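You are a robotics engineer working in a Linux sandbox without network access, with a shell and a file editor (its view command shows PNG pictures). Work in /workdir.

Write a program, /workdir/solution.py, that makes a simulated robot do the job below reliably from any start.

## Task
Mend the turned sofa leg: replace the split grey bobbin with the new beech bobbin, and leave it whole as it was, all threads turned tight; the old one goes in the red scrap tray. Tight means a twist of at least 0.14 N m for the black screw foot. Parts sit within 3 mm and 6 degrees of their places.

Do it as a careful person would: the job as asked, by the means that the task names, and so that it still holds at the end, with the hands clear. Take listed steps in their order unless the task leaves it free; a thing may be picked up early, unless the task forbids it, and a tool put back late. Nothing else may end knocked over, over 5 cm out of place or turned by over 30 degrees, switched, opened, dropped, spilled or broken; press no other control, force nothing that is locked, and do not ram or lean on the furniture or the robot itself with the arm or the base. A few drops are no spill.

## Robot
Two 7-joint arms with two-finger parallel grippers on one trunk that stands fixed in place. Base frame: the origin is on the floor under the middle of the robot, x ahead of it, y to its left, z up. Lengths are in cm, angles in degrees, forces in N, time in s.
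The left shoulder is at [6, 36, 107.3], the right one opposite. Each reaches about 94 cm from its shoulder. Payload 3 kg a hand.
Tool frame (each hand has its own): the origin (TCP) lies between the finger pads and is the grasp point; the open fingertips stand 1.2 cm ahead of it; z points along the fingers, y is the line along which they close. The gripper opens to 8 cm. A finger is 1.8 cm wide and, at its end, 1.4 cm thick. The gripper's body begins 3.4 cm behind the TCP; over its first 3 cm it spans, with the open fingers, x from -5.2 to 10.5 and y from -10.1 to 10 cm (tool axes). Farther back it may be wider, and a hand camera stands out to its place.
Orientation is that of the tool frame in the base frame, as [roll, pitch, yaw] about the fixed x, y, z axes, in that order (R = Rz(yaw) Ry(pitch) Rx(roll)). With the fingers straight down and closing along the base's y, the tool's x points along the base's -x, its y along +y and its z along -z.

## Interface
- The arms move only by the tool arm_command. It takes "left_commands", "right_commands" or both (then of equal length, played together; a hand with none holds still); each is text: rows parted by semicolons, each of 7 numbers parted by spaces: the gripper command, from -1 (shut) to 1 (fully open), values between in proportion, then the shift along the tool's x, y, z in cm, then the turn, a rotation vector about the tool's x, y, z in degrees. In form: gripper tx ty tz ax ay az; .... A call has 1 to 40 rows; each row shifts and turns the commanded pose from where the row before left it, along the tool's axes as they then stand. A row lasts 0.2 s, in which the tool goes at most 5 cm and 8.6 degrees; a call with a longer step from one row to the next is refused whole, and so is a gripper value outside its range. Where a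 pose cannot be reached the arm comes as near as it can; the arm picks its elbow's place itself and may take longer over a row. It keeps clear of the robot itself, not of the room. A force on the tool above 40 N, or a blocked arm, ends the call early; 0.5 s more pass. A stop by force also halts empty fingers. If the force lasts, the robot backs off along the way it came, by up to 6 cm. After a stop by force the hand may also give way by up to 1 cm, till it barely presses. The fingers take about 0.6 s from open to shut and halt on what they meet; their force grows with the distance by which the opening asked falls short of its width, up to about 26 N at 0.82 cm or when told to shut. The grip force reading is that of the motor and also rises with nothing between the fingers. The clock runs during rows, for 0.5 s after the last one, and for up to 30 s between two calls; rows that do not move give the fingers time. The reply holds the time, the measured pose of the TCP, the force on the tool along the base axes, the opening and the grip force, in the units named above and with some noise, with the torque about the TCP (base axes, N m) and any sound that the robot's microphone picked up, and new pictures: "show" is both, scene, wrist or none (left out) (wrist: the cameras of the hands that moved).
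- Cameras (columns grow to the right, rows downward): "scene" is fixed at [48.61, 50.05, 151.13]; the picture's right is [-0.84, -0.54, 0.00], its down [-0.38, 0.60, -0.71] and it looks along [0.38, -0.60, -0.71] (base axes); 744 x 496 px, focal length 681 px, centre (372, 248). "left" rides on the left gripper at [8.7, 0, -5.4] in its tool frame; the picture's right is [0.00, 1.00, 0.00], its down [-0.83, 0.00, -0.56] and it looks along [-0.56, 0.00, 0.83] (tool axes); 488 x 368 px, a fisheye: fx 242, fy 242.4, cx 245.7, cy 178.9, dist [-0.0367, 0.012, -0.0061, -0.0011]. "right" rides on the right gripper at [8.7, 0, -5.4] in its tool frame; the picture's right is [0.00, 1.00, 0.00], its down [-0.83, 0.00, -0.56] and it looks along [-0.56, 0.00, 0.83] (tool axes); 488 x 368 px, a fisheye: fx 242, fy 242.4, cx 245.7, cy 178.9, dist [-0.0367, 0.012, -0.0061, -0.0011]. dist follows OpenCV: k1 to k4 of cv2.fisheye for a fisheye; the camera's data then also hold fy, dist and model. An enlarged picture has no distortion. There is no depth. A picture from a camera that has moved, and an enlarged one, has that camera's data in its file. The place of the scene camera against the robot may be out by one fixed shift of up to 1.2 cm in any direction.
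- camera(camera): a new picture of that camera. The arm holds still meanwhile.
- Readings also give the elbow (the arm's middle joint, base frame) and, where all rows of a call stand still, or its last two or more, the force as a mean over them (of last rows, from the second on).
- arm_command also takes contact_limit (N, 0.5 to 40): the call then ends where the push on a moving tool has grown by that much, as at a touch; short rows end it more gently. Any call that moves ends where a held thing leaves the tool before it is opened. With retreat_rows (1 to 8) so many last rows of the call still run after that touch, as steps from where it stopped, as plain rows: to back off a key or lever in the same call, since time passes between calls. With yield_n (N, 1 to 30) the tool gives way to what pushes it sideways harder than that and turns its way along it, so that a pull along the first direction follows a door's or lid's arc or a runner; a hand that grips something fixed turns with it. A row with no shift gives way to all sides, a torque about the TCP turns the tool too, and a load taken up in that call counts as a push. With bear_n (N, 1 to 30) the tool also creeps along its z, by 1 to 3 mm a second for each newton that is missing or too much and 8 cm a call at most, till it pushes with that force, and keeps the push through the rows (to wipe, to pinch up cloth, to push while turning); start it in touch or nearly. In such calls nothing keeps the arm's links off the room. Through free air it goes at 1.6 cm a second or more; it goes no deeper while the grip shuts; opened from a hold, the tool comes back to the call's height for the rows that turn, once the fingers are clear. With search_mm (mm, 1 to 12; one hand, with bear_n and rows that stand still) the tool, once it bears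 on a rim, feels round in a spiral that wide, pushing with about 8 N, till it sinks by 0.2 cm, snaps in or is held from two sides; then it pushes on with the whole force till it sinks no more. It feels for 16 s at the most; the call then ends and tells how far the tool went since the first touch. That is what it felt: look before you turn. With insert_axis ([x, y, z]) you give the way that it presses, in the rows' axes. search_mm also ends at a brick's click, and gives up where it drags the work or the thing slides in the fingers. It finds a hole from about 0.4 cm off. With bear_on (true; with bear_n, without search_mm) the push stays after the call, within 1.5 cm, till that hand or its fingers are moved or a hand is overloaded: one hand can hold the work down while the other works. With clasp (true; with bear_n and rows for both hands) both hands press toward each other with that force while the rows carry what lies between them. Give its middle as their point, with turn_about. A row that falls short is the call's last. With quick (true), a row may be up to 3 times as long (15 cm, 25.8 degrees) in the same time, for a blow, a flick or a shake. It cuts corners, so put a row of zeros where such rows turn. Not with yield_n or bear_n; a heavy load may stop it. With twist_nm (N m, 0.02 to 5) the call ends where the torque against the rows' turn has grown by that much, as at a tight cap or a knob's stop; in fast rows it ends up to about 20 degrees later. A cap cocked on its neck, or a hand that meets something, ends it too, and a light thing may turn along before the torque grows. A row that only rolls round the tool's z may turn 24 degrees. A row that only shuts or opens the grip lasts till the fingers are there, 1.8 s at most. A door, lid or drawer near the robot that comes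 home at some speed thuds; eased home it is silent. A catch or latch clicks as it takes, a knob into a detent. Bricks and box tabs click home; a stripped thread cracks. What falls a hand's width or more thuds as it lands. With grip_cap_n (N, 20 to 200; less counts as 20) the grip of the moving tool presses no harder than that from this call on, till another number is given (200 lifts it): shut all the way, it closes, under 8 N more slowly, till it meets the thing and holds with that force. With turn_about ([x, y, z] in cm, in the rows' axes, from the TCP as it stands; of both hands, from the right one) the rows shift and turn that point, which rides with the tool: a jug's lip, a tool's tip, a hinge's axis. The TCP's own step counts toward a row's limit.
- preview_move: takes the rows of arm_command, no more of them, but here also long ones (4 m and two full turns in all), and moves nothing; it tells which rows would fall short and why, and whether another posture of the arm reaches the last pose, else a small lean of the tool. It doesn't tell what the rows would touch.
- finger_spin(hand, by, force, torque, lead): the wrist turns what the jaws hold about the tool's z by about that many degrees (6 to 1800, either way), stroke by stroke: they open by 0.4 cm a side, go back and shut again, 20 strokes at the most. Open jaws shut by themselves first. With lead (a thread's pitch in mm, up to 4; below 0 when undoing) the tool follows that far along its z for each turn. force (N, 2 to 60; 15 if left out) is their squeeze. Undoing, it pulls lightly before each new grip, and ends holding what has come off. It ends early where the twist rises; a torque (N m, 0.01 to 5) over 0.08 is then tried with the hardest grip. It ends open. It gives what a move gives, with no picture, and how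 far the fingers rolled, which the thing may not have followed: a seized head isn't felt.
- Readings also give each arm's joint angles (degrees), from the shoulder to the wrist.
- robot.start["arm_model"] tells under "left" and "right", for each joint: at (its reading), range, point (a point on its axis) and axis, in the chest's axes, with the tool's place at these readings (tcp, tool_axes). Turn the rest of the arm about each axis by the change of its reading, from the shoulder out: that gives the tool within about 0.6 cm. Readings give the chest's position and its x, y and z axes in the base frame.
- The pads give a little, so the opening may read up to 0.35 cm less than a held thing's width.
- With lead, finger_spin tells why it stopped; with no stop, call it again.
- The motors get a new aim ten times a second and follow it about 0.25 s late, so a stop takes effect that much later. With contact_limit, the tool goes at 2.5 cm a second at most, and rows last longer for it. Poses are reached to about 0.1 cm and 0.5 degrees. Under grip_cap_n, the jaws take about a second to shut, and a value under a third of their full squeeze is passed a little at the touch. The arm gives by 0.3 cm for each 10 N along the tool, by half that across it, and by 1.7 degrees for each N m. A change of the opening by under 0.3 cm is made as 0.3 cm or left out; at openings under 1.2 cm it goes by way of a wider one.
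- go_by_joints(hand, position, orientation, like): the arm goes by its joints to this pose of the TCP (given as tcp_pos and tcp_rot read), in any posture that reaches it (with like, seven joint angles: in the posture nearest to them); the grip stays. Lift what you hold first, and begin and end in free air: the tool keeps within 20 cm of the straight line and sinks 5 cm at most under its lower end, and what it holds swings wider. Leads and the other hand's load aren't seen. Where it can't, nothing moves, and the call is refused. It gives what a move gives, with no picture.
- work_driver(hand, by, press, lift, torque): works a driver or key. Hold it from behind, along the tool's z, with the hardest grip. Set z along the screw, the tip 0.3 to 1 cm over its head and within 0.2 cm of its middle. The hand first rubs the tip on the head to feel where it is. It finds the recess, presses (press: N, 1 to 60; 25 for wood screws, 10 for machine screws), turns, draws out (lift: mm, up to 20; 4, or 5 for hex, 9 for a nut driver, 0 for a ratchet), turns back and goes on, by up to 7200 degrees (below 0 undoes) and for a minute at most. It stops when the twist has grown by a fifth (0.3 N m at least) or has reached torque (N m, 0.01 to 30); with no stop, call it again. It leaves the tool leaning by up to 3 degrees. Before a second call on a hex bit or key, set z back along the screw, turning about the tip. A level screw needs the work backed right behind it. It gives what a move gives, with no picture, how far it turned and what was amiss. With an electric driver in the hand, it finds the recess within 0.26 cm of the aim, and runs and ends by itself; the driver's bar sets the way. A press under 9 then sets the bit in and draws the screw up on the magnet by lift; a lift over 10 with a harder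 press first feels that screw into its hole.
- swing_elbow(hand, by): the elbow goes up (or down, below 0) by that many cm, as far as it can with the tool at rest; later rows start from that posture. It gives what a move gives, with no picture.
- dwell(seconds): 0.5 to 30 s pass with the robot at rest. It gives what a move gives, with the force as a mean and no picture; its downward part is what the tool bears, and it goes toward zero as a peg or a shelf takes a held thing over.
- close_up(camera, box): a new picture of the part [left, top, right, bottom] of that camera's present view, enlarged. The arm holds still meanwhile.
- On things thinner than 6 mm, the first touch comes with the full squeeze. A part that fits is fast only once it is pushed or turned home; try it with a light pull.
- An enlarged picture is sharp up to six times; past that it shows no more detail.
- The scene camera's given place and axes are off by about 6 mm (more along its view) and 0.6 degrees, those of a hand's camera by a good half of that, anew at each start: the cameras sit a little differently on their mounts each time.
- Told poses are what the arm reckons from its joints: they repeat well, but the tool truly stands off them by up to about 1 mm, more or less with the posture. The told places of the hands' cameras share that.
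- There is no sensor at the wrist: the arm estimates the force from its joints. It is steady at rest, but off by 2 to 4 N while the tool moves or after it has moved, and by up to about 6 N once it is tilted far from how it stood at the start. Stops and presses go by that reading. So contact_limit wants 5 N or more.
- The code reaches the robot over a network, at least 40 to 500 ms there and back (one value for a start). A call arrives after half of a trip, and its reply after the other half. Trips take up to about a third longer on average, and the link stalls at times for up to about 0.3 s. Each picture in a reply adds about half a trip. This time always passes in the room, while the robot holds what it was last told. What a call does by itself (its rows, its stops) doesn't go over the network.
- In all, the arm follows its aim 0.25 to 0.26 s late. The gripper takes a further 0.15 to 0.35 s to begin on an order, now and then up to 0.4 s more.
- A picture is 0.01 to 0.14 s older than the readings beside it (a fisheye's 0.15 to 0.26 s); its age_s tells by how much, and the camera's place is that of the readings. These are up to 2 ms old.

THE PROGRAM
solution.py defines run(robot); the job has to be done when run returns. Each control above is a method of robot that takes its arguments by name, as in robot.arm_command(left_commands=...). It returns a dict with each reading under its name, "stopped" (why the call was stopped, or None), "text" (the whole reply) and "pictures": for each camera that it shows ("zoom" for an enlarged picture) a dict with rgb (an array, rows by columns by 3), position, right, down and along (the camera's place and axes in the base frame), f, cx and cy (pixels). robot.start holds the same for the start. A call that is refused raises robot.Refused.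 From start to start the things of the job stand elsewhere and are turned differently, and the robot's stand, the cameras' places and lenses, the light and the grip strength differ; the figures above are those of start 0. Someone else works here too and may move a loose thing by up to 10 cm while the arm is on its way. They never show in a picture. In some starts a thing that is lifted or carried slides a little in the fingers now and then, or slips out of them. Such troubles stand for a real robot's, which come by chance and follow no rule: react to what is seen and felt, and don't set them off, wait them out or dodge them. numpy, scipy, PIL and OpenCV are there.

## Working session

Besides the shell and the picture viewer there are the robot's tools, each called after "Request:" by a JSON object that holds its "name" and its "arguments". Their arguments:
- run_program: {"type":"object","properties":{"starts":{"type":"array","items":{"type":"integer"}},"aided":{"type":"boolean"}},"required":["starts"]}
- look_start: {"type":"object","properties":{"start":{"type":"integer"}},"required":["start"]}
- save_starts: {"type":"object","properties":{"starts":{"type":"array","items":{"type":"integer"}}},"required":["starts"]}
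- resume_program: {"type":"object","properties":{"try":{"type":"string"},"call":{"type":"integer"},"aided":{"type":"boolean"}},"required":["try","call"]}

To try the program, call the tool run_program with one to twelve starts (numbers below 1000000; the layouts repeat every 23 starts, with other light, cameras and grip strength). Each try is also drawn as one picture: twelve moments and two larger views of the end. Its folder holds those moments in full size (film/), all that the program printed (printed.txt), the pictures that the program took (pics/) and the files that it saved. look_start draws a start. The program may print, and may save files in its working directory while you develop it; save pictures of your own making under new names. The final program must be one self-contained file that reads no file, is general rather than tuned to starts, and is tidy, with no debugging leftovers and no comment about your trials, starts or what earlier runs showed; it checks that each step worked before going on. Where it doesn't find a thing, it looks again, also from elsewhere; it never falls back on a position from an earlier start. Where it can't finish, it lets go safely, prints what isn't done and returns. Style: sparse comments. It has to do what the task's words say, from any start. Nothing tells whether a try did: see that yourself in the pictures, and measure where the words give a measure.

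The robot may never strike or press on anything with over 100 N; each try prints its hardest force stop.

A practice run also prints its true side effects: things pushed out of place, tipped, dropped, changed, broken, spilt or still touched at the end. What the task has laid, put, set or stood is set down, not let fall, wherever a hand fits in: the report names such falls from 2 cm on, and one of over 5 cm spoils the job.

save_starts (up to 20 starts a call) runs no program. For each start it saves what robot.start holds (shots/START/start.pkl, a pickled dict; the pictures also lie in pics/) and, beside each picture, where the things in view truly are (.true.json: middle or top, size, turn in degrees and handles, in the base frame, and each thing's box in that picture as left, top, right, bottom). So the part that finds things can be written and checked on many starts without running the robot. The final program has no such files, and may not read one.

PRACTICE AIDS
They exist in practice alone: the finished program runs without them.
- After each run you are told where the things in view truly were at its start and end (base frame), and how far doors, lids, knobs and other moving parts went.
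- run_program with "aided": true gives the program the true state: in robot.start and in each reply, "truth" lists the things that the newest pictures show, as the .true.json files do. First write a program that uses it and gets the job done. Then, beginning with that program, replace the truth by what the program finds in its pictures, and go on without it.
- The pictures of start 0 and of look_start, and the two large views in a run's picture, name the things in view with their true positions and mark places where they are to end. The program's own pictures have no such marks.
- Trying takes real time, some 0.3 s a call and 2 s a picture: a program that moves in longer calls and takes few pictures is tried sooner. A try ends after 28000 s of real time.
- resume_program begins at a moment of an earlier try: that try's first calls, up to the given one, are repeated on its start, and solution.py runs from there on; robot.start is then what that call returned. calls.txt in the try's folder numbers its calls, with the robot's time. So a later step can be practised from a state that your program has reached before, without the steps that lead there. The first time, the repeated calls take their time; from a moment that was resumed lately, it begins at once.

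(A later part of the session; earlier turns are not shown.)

View /workdir/my/scenes0.png

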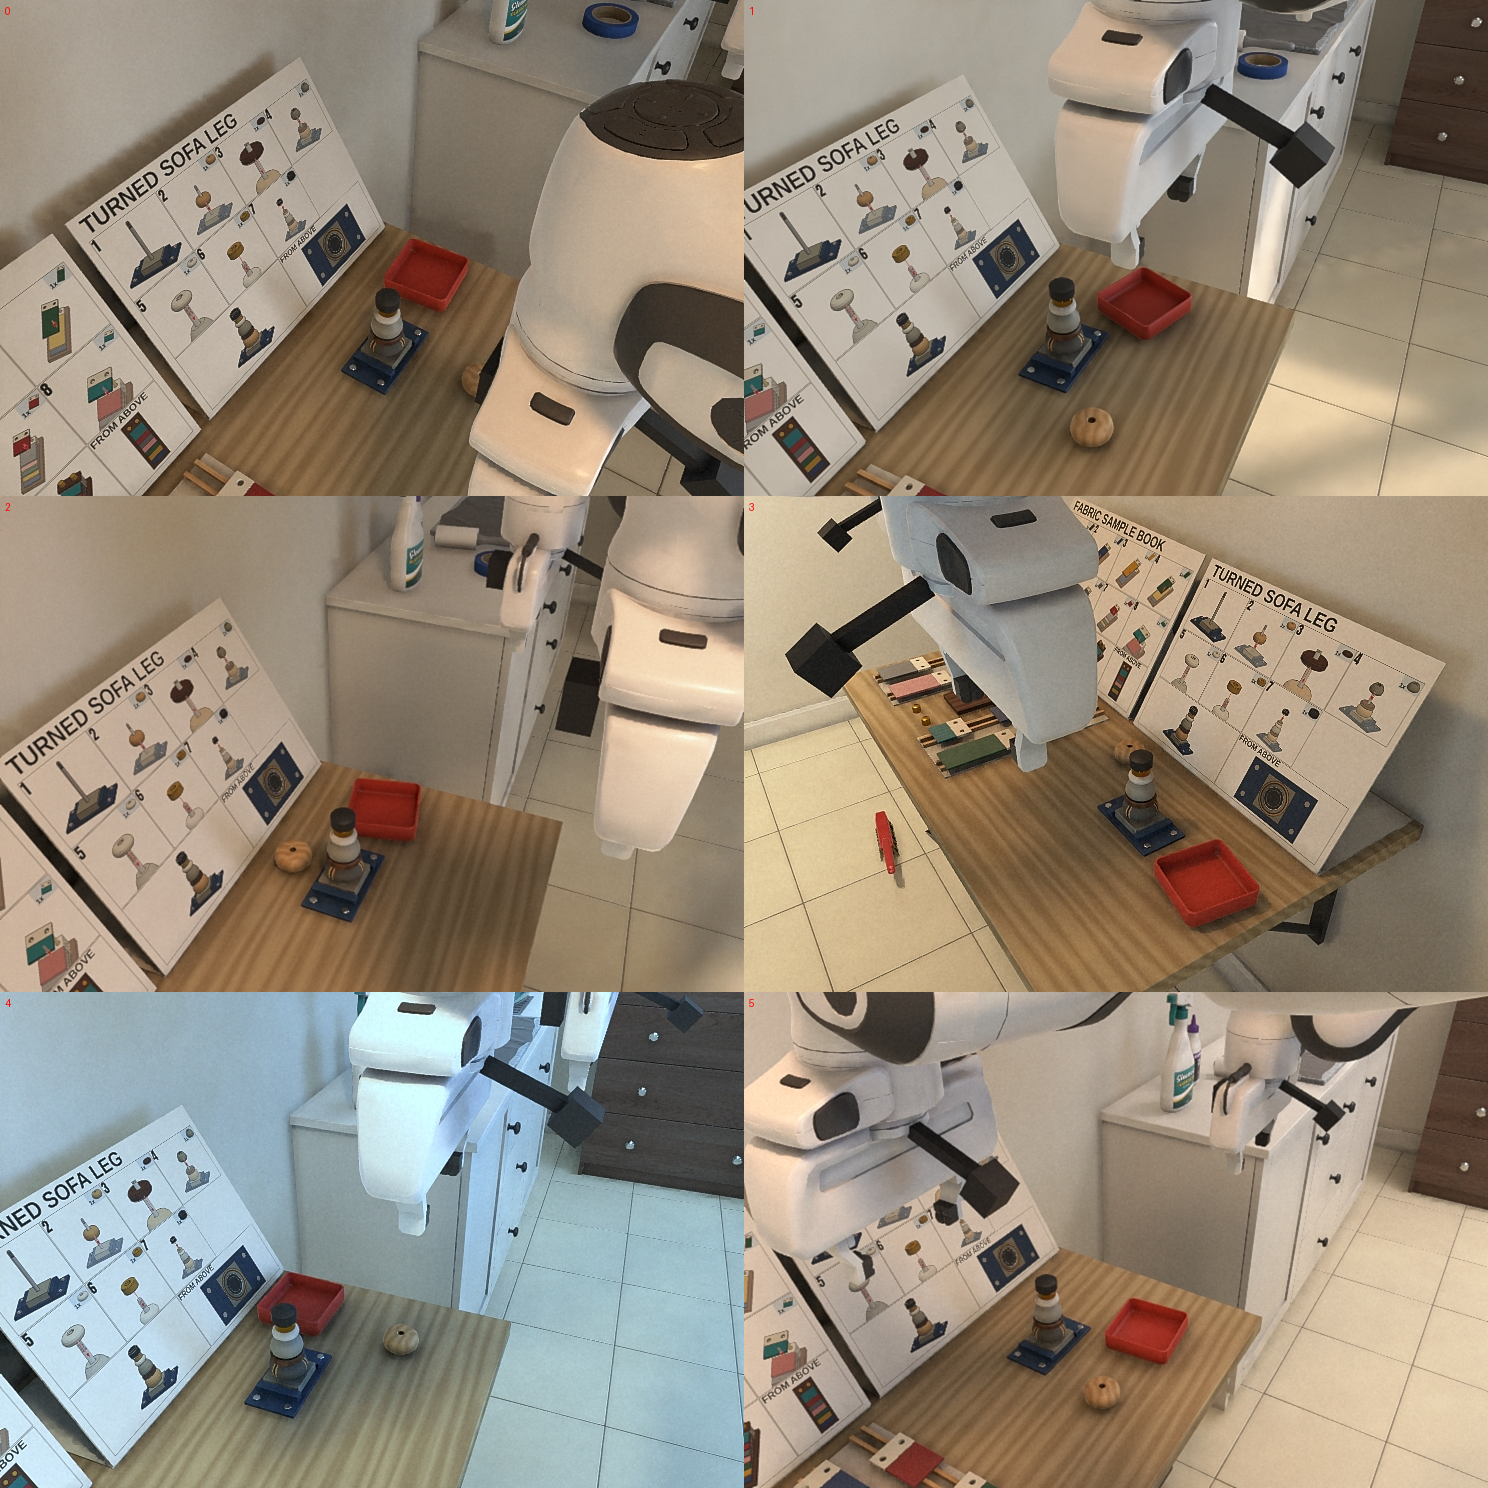

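View /workdir/my/scenes1.png

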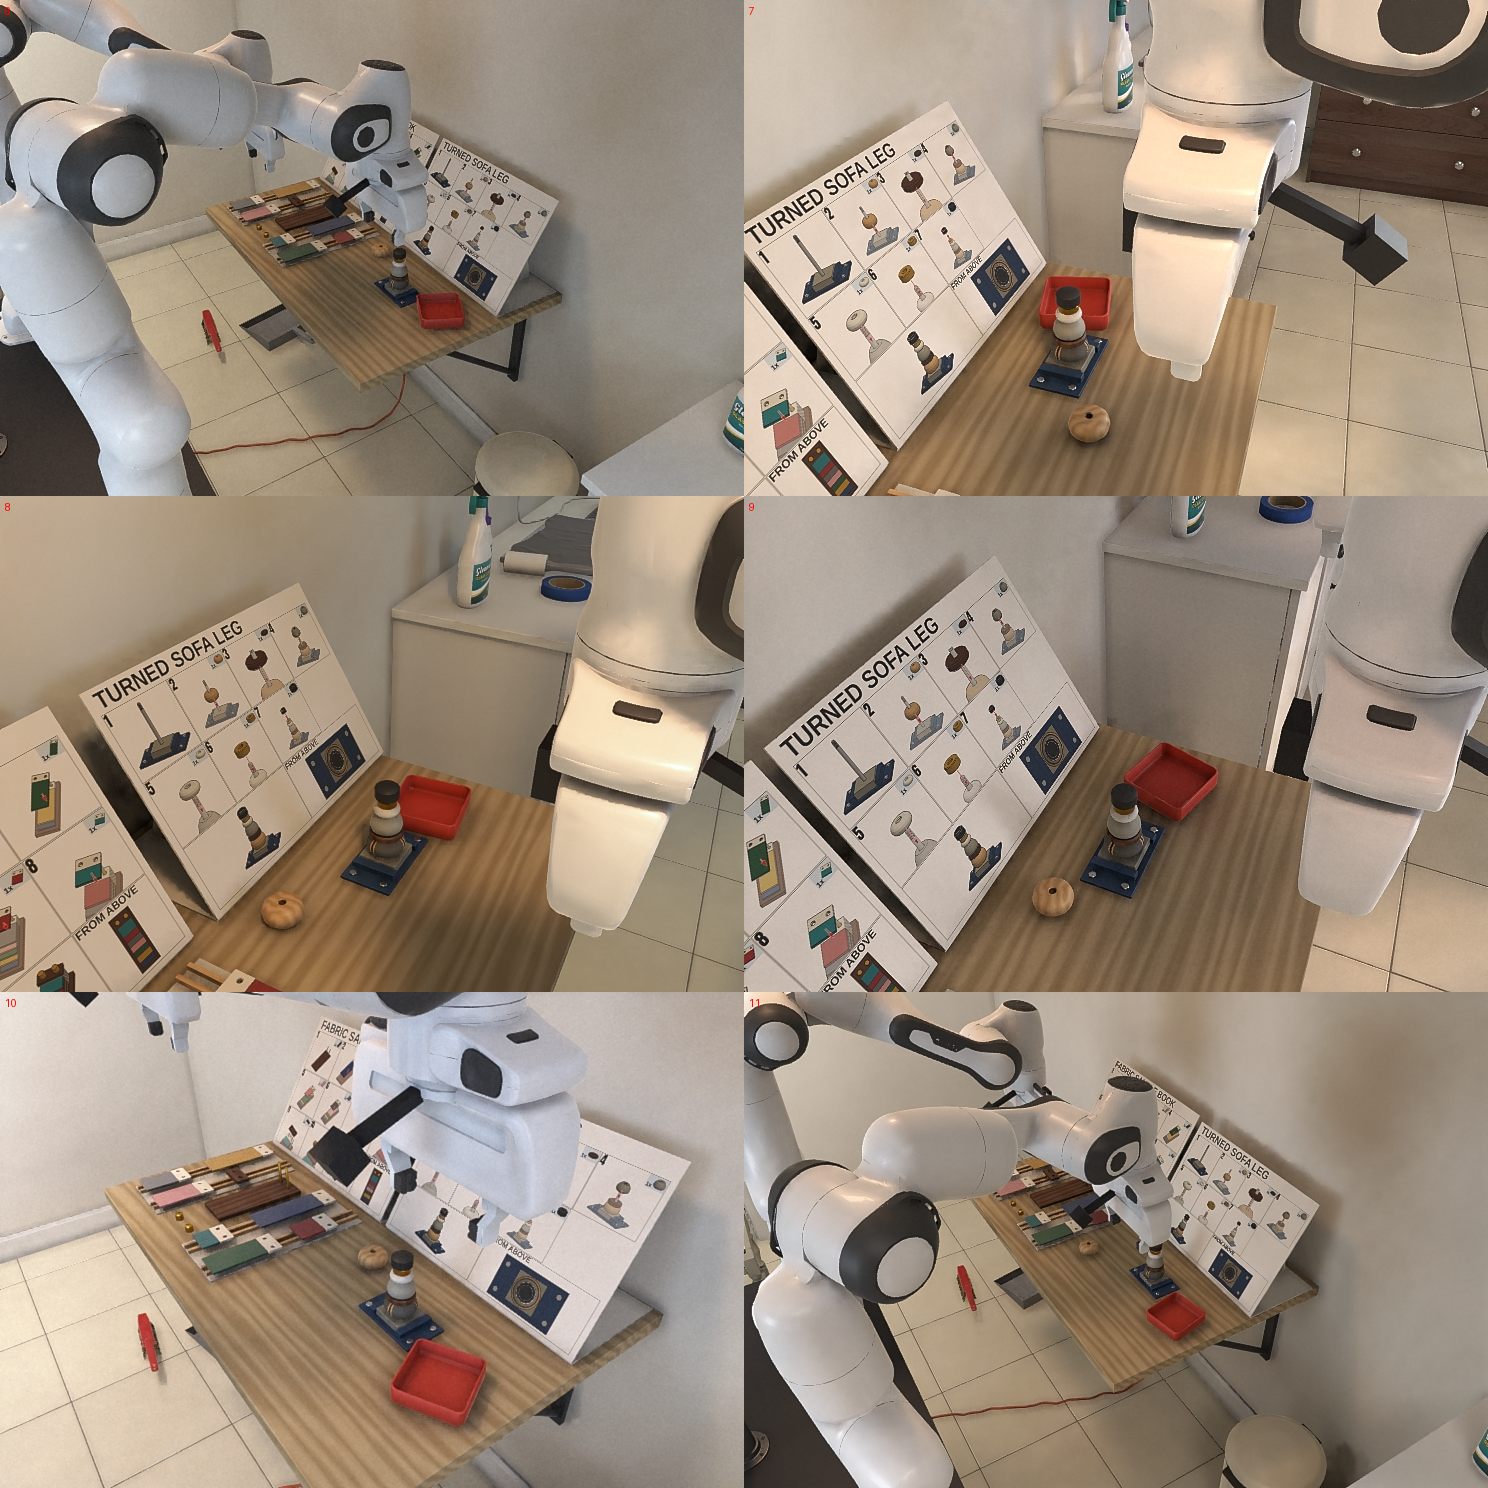

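View /workdir/my/scenes2.png

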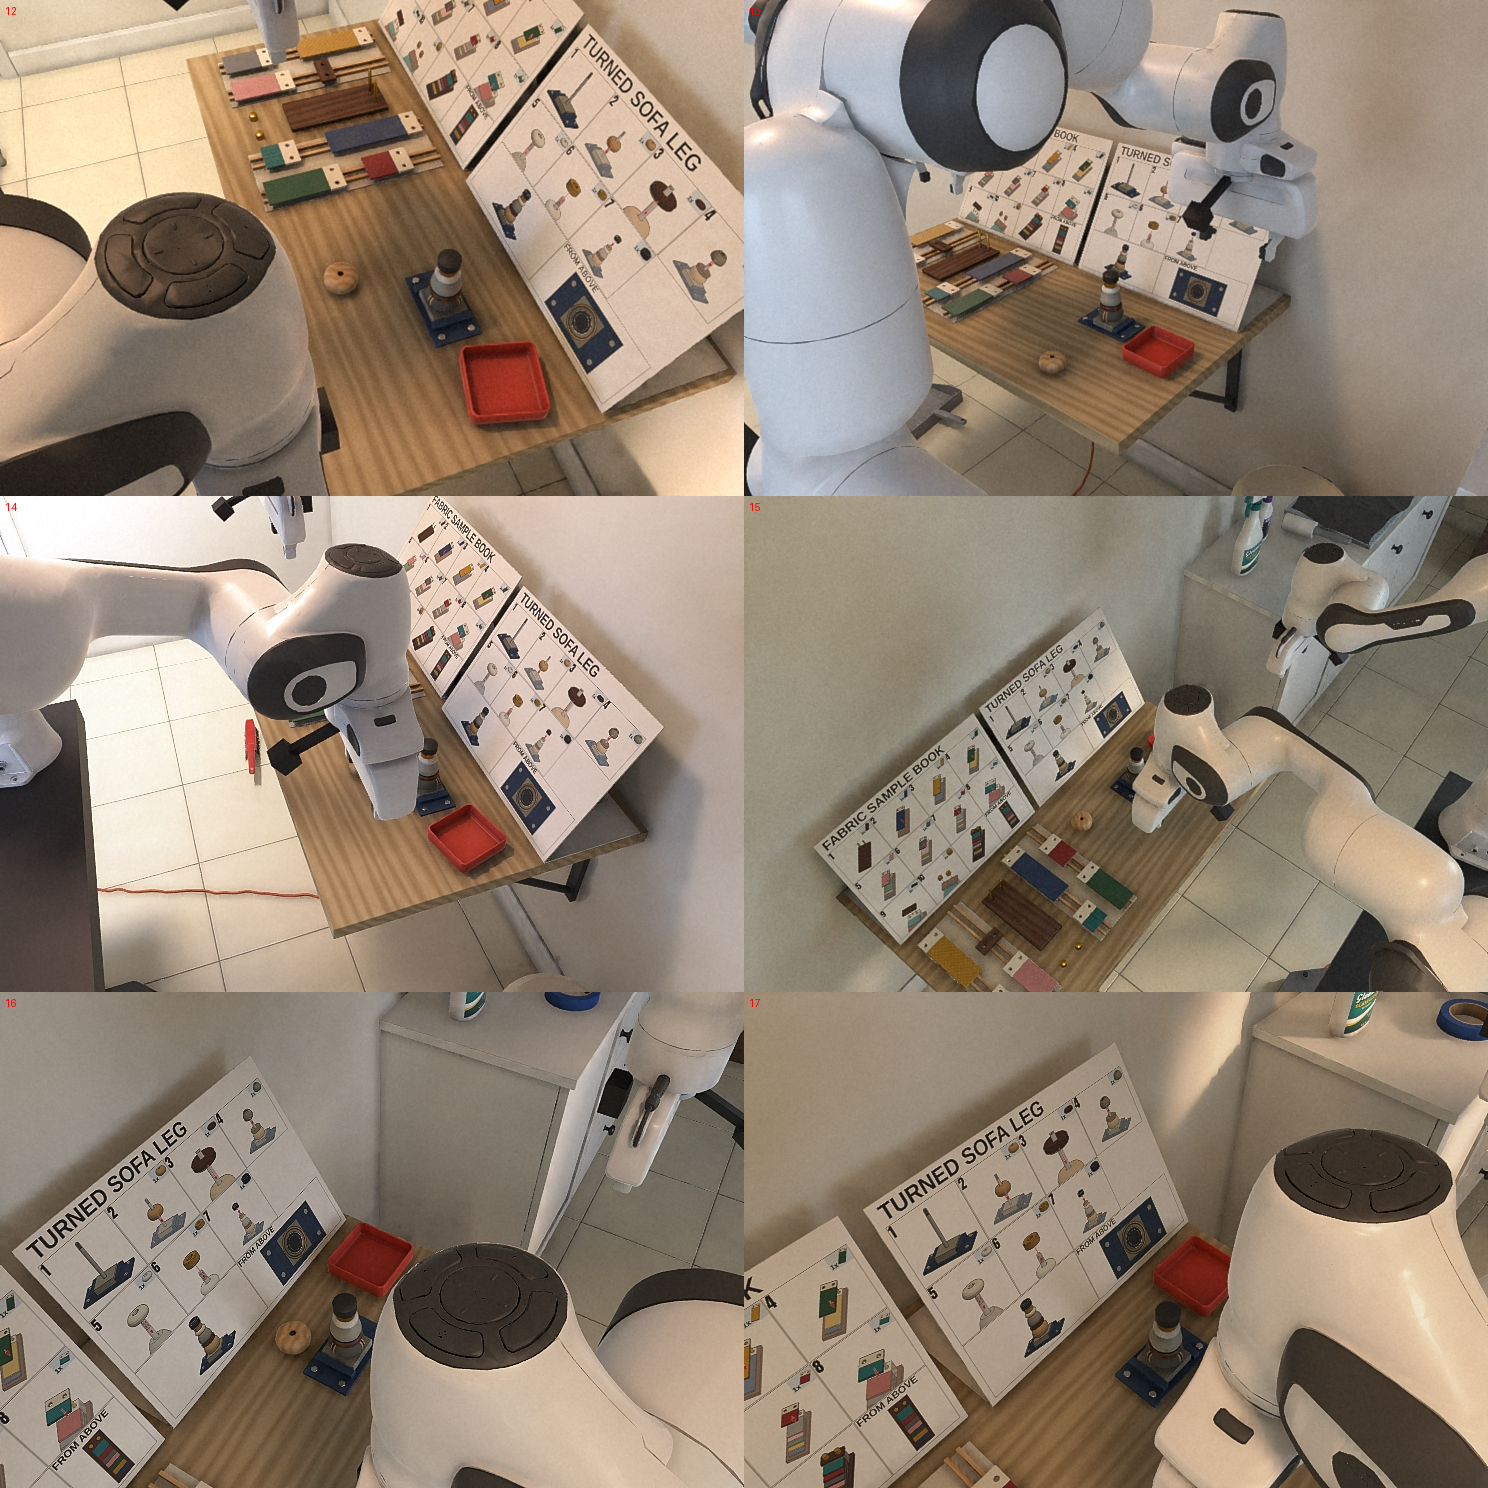

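View /workdir/my/scenes3.png

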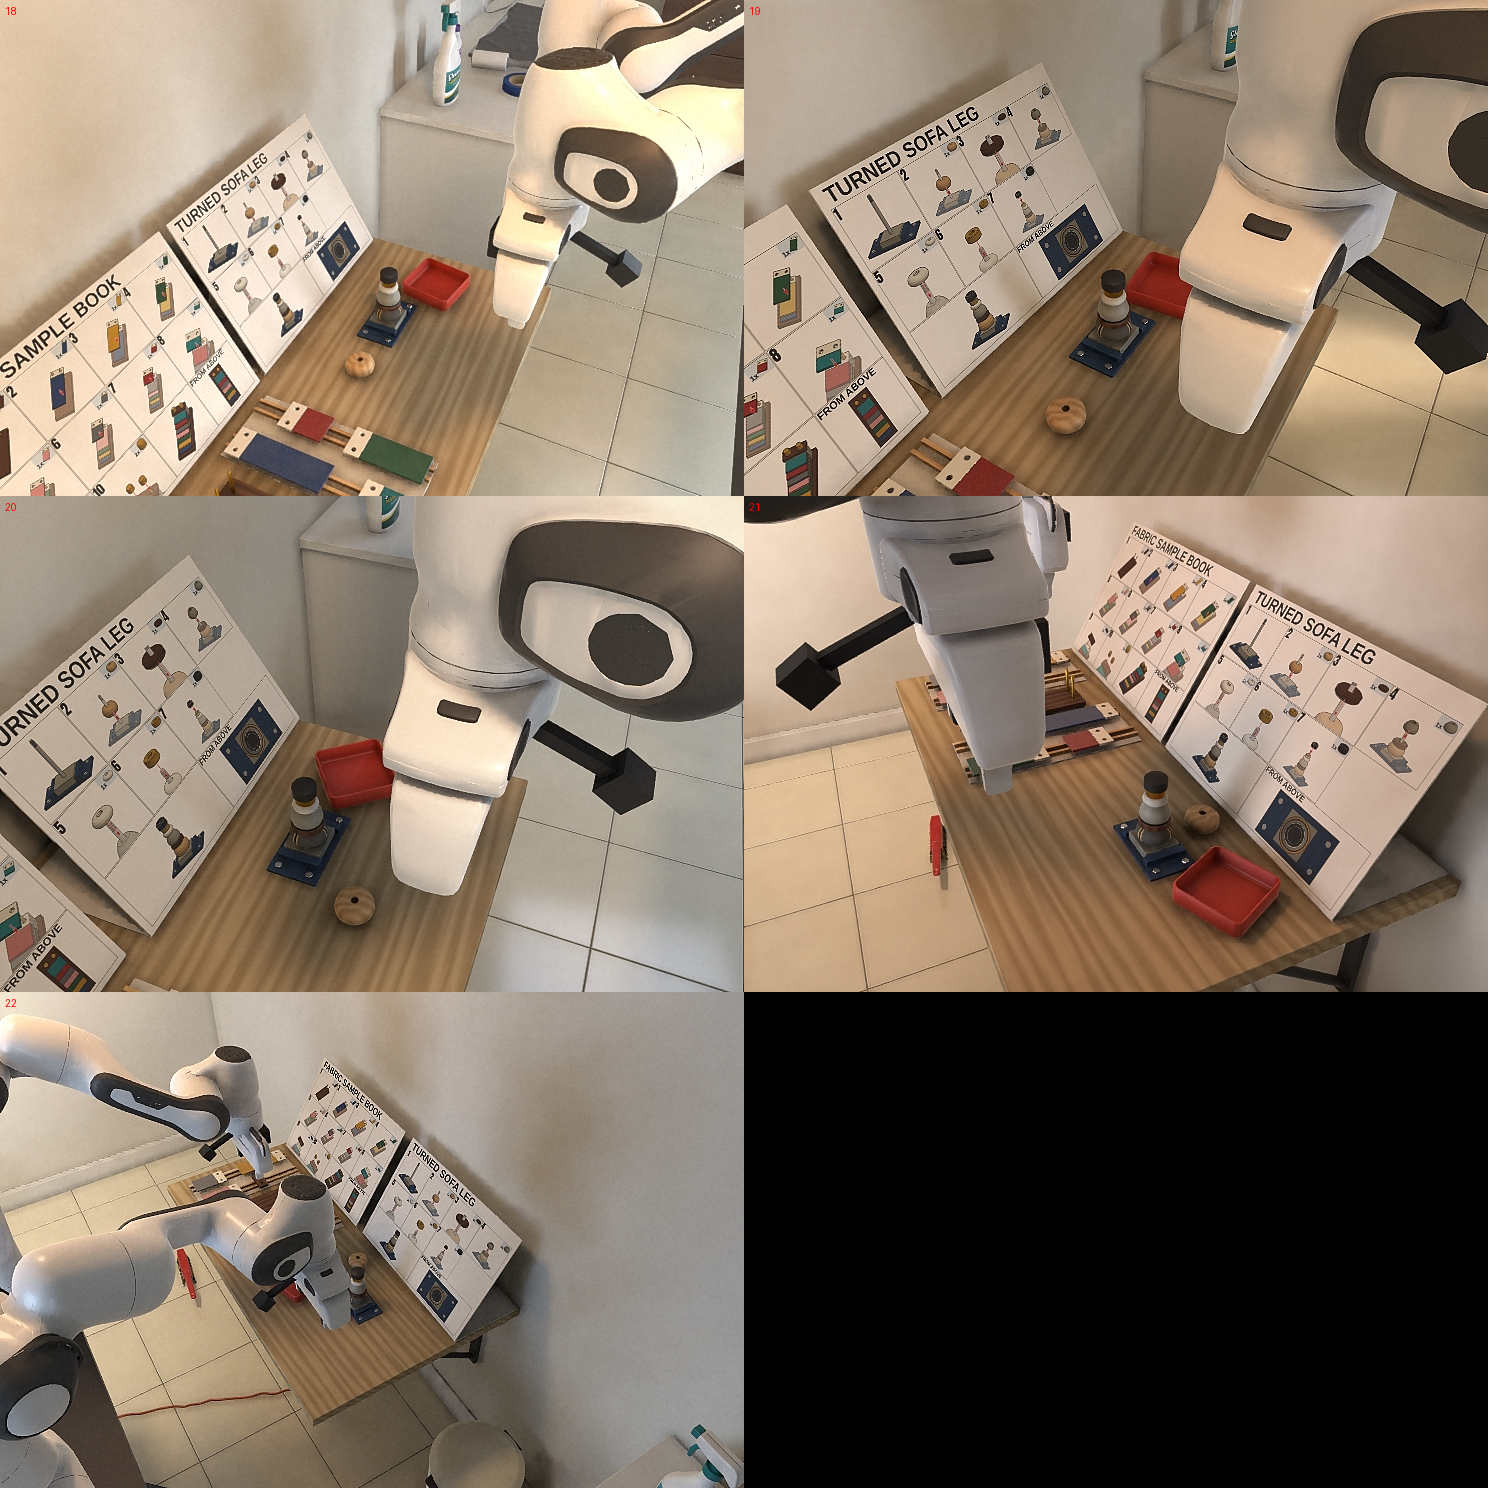

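```bash
cd /workdir; cat > lib0.py <<'E'
import numpy as np, pickle
from scipy.spatial.transform import Rotation as Rot
def R_of(rpy): return Rot.from_euler('xyz',rpy,degrees=True).as_matrix()
def rpy_of(R): return [float(v) for v in Rot.from_matrix(R).as_euler('xyz',degrees=True)]
def toolR(az,tilt,flip=True):
    a,t=np.radians([az,tilt])
    h=np.array([np.cos(a),np.sin(a),0]); up=np.array([0,0,1.])
    z=np.sin(t)*h-np.cos(t)*up
    x=np.cos(t)*h+np.sin(t)*up
    if not flip: x=-x
    return np.c_[x,np.cross(z,x),z]
class Arm:
    def __init__(s,robot,side):
        s.robot,s.side=robot,side; s.grip=1; s.upd(robot.start)
    def upd(s,r):
        s.r=r; s.p=np.array(r[s.side+'_tcp_pos']); s.R=R_of(r[s.side+'_tcp_rot']); s.q=r[s.side+'_joint angles']; return r
    def rows(s,p,R,step=4,ang=7):
        d=np.array(p)-s.p; rv=Rot.from_matrix(s.R.T@R).as_rotvec()
        n=max(1,int(np.ceil(np.linalg.norm(d)/step)),int(np.ceil(np.degrees(np.linalg.norm(rv))/ang)))
        out=[];Rk=s.R
        for i in range(n):
            out.append([s.grip,*(Rk.T@d/n),*np.degrees(rv/n)]); Rk=Rk@Rot.from_rotvec(rv/n).as_matrix()
        return out
    def send(s,rows,**k):
        txt='; '.join(' '.join('%.4f'%v for v in r) for r in rows)
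        return s.upd(s.robot.arm_command(**{s.side+'_commands':txt},**k))
    def go(s,p,R=None,step=4,ang=7,**k):
        if R is None: R=s.R
        rows=s.rows(p,R,step,ang)
        while len(rows)>40:
            s.send(rows[:40]); rows=rows[40:]
        r=s.send(rows,**k)
        print('go',s.side,np.round(p,2),'->',s.p,'err',round(np.linalg.norm(s.p-p),2),round(np.degrees(Rot.from_matrix(s.R.T@R).magnitude()),2),s.q,r['stopped'],r[s.side+'_wrist_force'])
        return r
E
cat > ex1.py <<'E'
def run(robot):
    L=Arm(robot,'left'); Rr=Arm(robot,'right')
    print(robot.start.keys())
    r=robot.close_up(camera='scene',box=[260,270,384,400]); print(r['text']); print({k:v for k,v in r['pictures']['zoom'].items() if k!='rgb'})
    robot.close_up(camera='scene',box=[0,130,200,300])
    robot.close_up(camera='scene',box=[100,80,320,280])
    robot.close_up(camera='scene',box=[50,240,270,420])
    robot.close_up(camera='scene',box=[310,395,390,460])
    L.go([45,36,110])
    Rr.go([60,-10,100])
    r=robot.go_by_joints(hand='right',position=[62,-8,95],orientation=rpy_of(toolR(28,45))); print(r['text']); Rr.upd(r)
    robot.camera(camera='scene'); robot.camera(camera='right')
    Rr.go([66,-4,88],toolR(28,60),show='both')
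    r=robot.close_up(camera='right',box=[180,60,320,240]); print(r['text']); print({k:v for k,v in r['pictures']['zoom'].items() if k!='rgb'})
    Rr.go([66,-4,88],toolR(28,90),show='both')
    r=robot.close_up(camera='right',box=[180,100,320,280])
E
cat lib0.py ex1.py > solution.py
```

```text
(no output)
```

Request:
{"name": "run_program", "arguments": {"starts": [1], "aided": true}}

```text
start 1: the program ran to its end; ended at 13 s after 14 calls; force stops 0; side effects: none; picture: runs/003_start1/film.png
truly, at the start (base frame, cm): new beech bobbin middle [67.2, 11.5, 74.2], turned -21.0 degrees; dark leg collar middle [76.5, 1.5, 77.8], turned -90.0 degrees; grey leg baluster middle [76.5, 1.5, 79.6], turned -90.0 degrees; white leg bead middle [76.5, 1.5, 81.5], turned -90.0 degrees; brass leg ferrule middle [76.5, 1.5, 82.6], turned -90.0 degrees; black screw foot middle [76.5, 1.5, 84.1], turned -90.0 degrees; split grey bobbin middle [76.5, 1.5, 76.0], turned -90.0 degrees; scrap tray top [71.0, -11.4, 73.4], turned -109.0 degrees; green velvet swatch middle [64.0, 28.8, 74.4], turned -90.0 degrees; teal corduroy swatch middle [62.0, 36.4, 74.4], turned -90.0 degrees; ribbed card rest middle [72.0, 32.6, 73.6], turned -90.0 degrees; red canvas swatch middle [78.0, 28.8, 74.4], turned -90.0 degrees; brass post cap middle [60.0, 42.8, 73.6], turned -90.0 degrees
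truly, at the end (base frame, cm): new beech bobbin middle [67.2, 11.5, 74.2], turned -21.0 degrees; dark leg collar middle [76.5, 1.5, 77.8], turned -90.0 degrees; grey leg baluster middle [76.5, 1.5, 79.6], turned -90.0 degrees; white leg bead middle [76.5, 1.5, 81.5], turned -90.0 degrees; brass leg ferrule middle [76.5, 1.5, 82.6], turned -90.0 degrees; black screw foot middle [76.5, 1.5, 84.1], turned -90.0 degrees; split grey bobbin middle [76.5, 1.5, 76.0], turned -90.0 degrees; scrap tray top [71.0, -11.4, 73.4], turned -109.0 degrees; red scrap tray middle [71.0, -11.4, 74.4], turned -109.0 degrees; sofa leg leaflet middle [99.2, 1.5, 86.3], turned -90.0 degrees; green velvet swatch middle [64.0, 28.8, 74.4], turned -90.0 degrees; red canvas swatch middle [78.0, 28.8, 74.4], turned -90.0 degrees; teal corduroy swatch middle [62.0, 36.4, 74.4], turned -90.0 degrees; ribbed card rest middle [72.0, 32.6, 73.6], turned -90.0 degrees; brass post cap middle [60.0, 42.8, 73.6], turned -90.0 degrees; brass post cap middle [60.0, 47.6, 73.6], turned -90.0 degrees
dict_keys(['stopped', 'text', 'clock', 'left_tcp_pos', 'left_tcp_rot', 'left_wrist_force', 'left_moment', 'left_grip_width', 'left_gripper_force', 'left_joint angles', 'left_elbow', 'right_tcp_pos', 'right_tcp_rot', 'right_wrist_force', 'right_moment', 'right_grip_width', 'right_gripper_force', 'right_joint angles', 'right_elbow', 'chest position', 'chest axes', 'truth', 'pictures', 'arm_model'])
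3.82 times; it has an f, cx and cy of its own
{'position': array([ 41.44,  57.08, 136.42]), 'right': array([-0.8993, -0.4373,  0.    ]), 'down': array([-0.2492,  0.5126, -0.8217]), 'along': array([ 0.3593, -0.739 , -0.57  ]), 'f': 2599.7, 'cx': 562.8, 'cy': -83.9, 'age_s': 0.049}
go left [ 45  36 110] -> [ 44.96  36.02 109.97] err 0.05 0.22 [5.6, -29.5, -5.1, 143.5, -2.6, 65.7, 2.2] None [-0.5, -0.1, 1.7]
go right [ 60 -10 100] -> [ 60.03  -9.91 100.07] err 0.12 0.2 [14.9, 13.3, 11.6, 112.3, -3.4, 54.8, 28.1] None [-1.2, 0.8, 0.6]
clock: 9.1
left_tcp_pos: [45.01, 36.0, 109.98]
left_tcp_rot: [-180.0, 0.0, -180.0]
left_wrist_force: [-0.3, 0.3, 0.4]
left_moment: [-0.12, -0.16, 0.05]
left_grip_width: 8.0
left_gripper_force: 0.1
left_joint angles: [5.6, -29.3, -5.0, 143.4, -2.6, 65.8, 2.3]
left_elbow: [-2.19, 37.5, 138.9]
right_tcp_pos: [62.02, -7.96, 94.97]
right_tcp_rot: [-179.8, -45.1, 27.9]
right_wrist_force: [-1.9, 0.2, 0.6]
right_moment: [-0.26, -0.03, 0.03]
right_grip_width: 8.0
right_gripper_force: 0.1
right_joint angles: [74.4, 25.2, -42.4, 119.5, 118.4, 8.1, 78.1]
right_elbow: [16.49, -19.22, 133.3]
chest position: [-0.0, 0.02, 107.29]
chest axes: [[1.0, 0.0, 0.0], [0.0, 1.0, 0.0], [0.0, 0.0, 1.0]]
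go right [66 -4 88] -> [66.05 -4.06 88.04] err 0.09 0.25 [81.2, 48.9, -53.2, 111.6, 159.4, 26.6, 56.2] None [0.8, 1.4, 0.5]
2.43 times; it has an f, cx and cy of its own
{'position': array([65.69, -4.27, 98.32]), 'right': array([ 0.4687, -0.8834,  0.0034]), 'down': array([-0.7945, -0.4232, -0.4354]), 'along': array([ 0.386 ,  0.2014, -0.9003]), 'f': 588.0, 'cx': 231.0, 'cy': 330.2, 'age_s': 0.18}
go right [66 -4 88] -> [65.99 -4.01 87.99] err 0.02 25.5 [96.6, 72.2, -69.0, 115.8, 163.2, 37.6, 79.7] None [-1.7, 0.8, 0.5]
```

```bash
cd /workdir; ls -R runs/003_start1 | head -80; cat runs/003_start1/calls.txt | cut -c1-200
```

```text
runs/003_start1:
calls.txt
film
film.png
pics
printed.txt
solution.py

runs/003_start1/film:
00_0s.png
01_0s.png
02_5s.png
03_5s.png
04_9s.png
05_9s.png
06_11s.png
07_11s.png
08_13s.png
09_13s.png
10_13s.png
11_13s.png

runs/003_start1/pics:
000_left.json
000_left.png
000_right.json
000_right.png
000_scene.json
000_scene.png
001_zoom.json
001_zoom.png
002_zoom.json
002_zoom.png
003_zoom.json
003_zoom.png
004_zoom.json
004_zoom.png
005_zoom.json
005_zoom.png
010_scene.json
010_scene.png
011_right.json
011_right.png
012_right.json
012_right.png
012_scene.json
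012_scene.png
013_zoom.json
013_zoom.png
014_right.json
014_right.png
014_scene.json
014_scene.png
015_zoom.json
015_zoom.png
1 0.1 s close_up
2 0.4 s close_up
3 0.7 s close_up
4 1.0 s close_up
5 1.3 s close_up
6 3.3 s arm_command
7 5.4 s arm_command
8 9.1 s go_by_joints
9 9.3 s camera
10 9.6 s camera
11 11.0 s arm_command
12 11.4 s close_up
13 12.7 s arm_command
14 13.0 s close_up
```

```bash
cd /workdir; cat > m.py <<'E'
import sys
from PIL import Image,ImageDraw
out=sys.argv[1]; cols=int(sys.argv[2]); fs=sys.argv[3:]
ims=[Image.open(f).convert('RGB') for f in fs]
w=max(i.size[0] for i in ims); h=max(i.size[1] for i in ims)
rows=(len(ims)+cols-1)//cols
M=Image.new('RGB',(w*cols,h*rows))
for i,im in enumerate(ims):
    ImageDraw.Draw(im).text((3,3),fs[i].split('/')[-1],fill=(255,0,255)); M.paste(im,((i%cols)*w,(i//cols)*h))
M.save(out)
E
P=runs/003_start1/pics; python3 m.py my/a.png 2 $P/00[1-5]_zoom.png; python3 m.py my/b.png 3 $P/01[0-5]*.png
```

```text
(no output)
```

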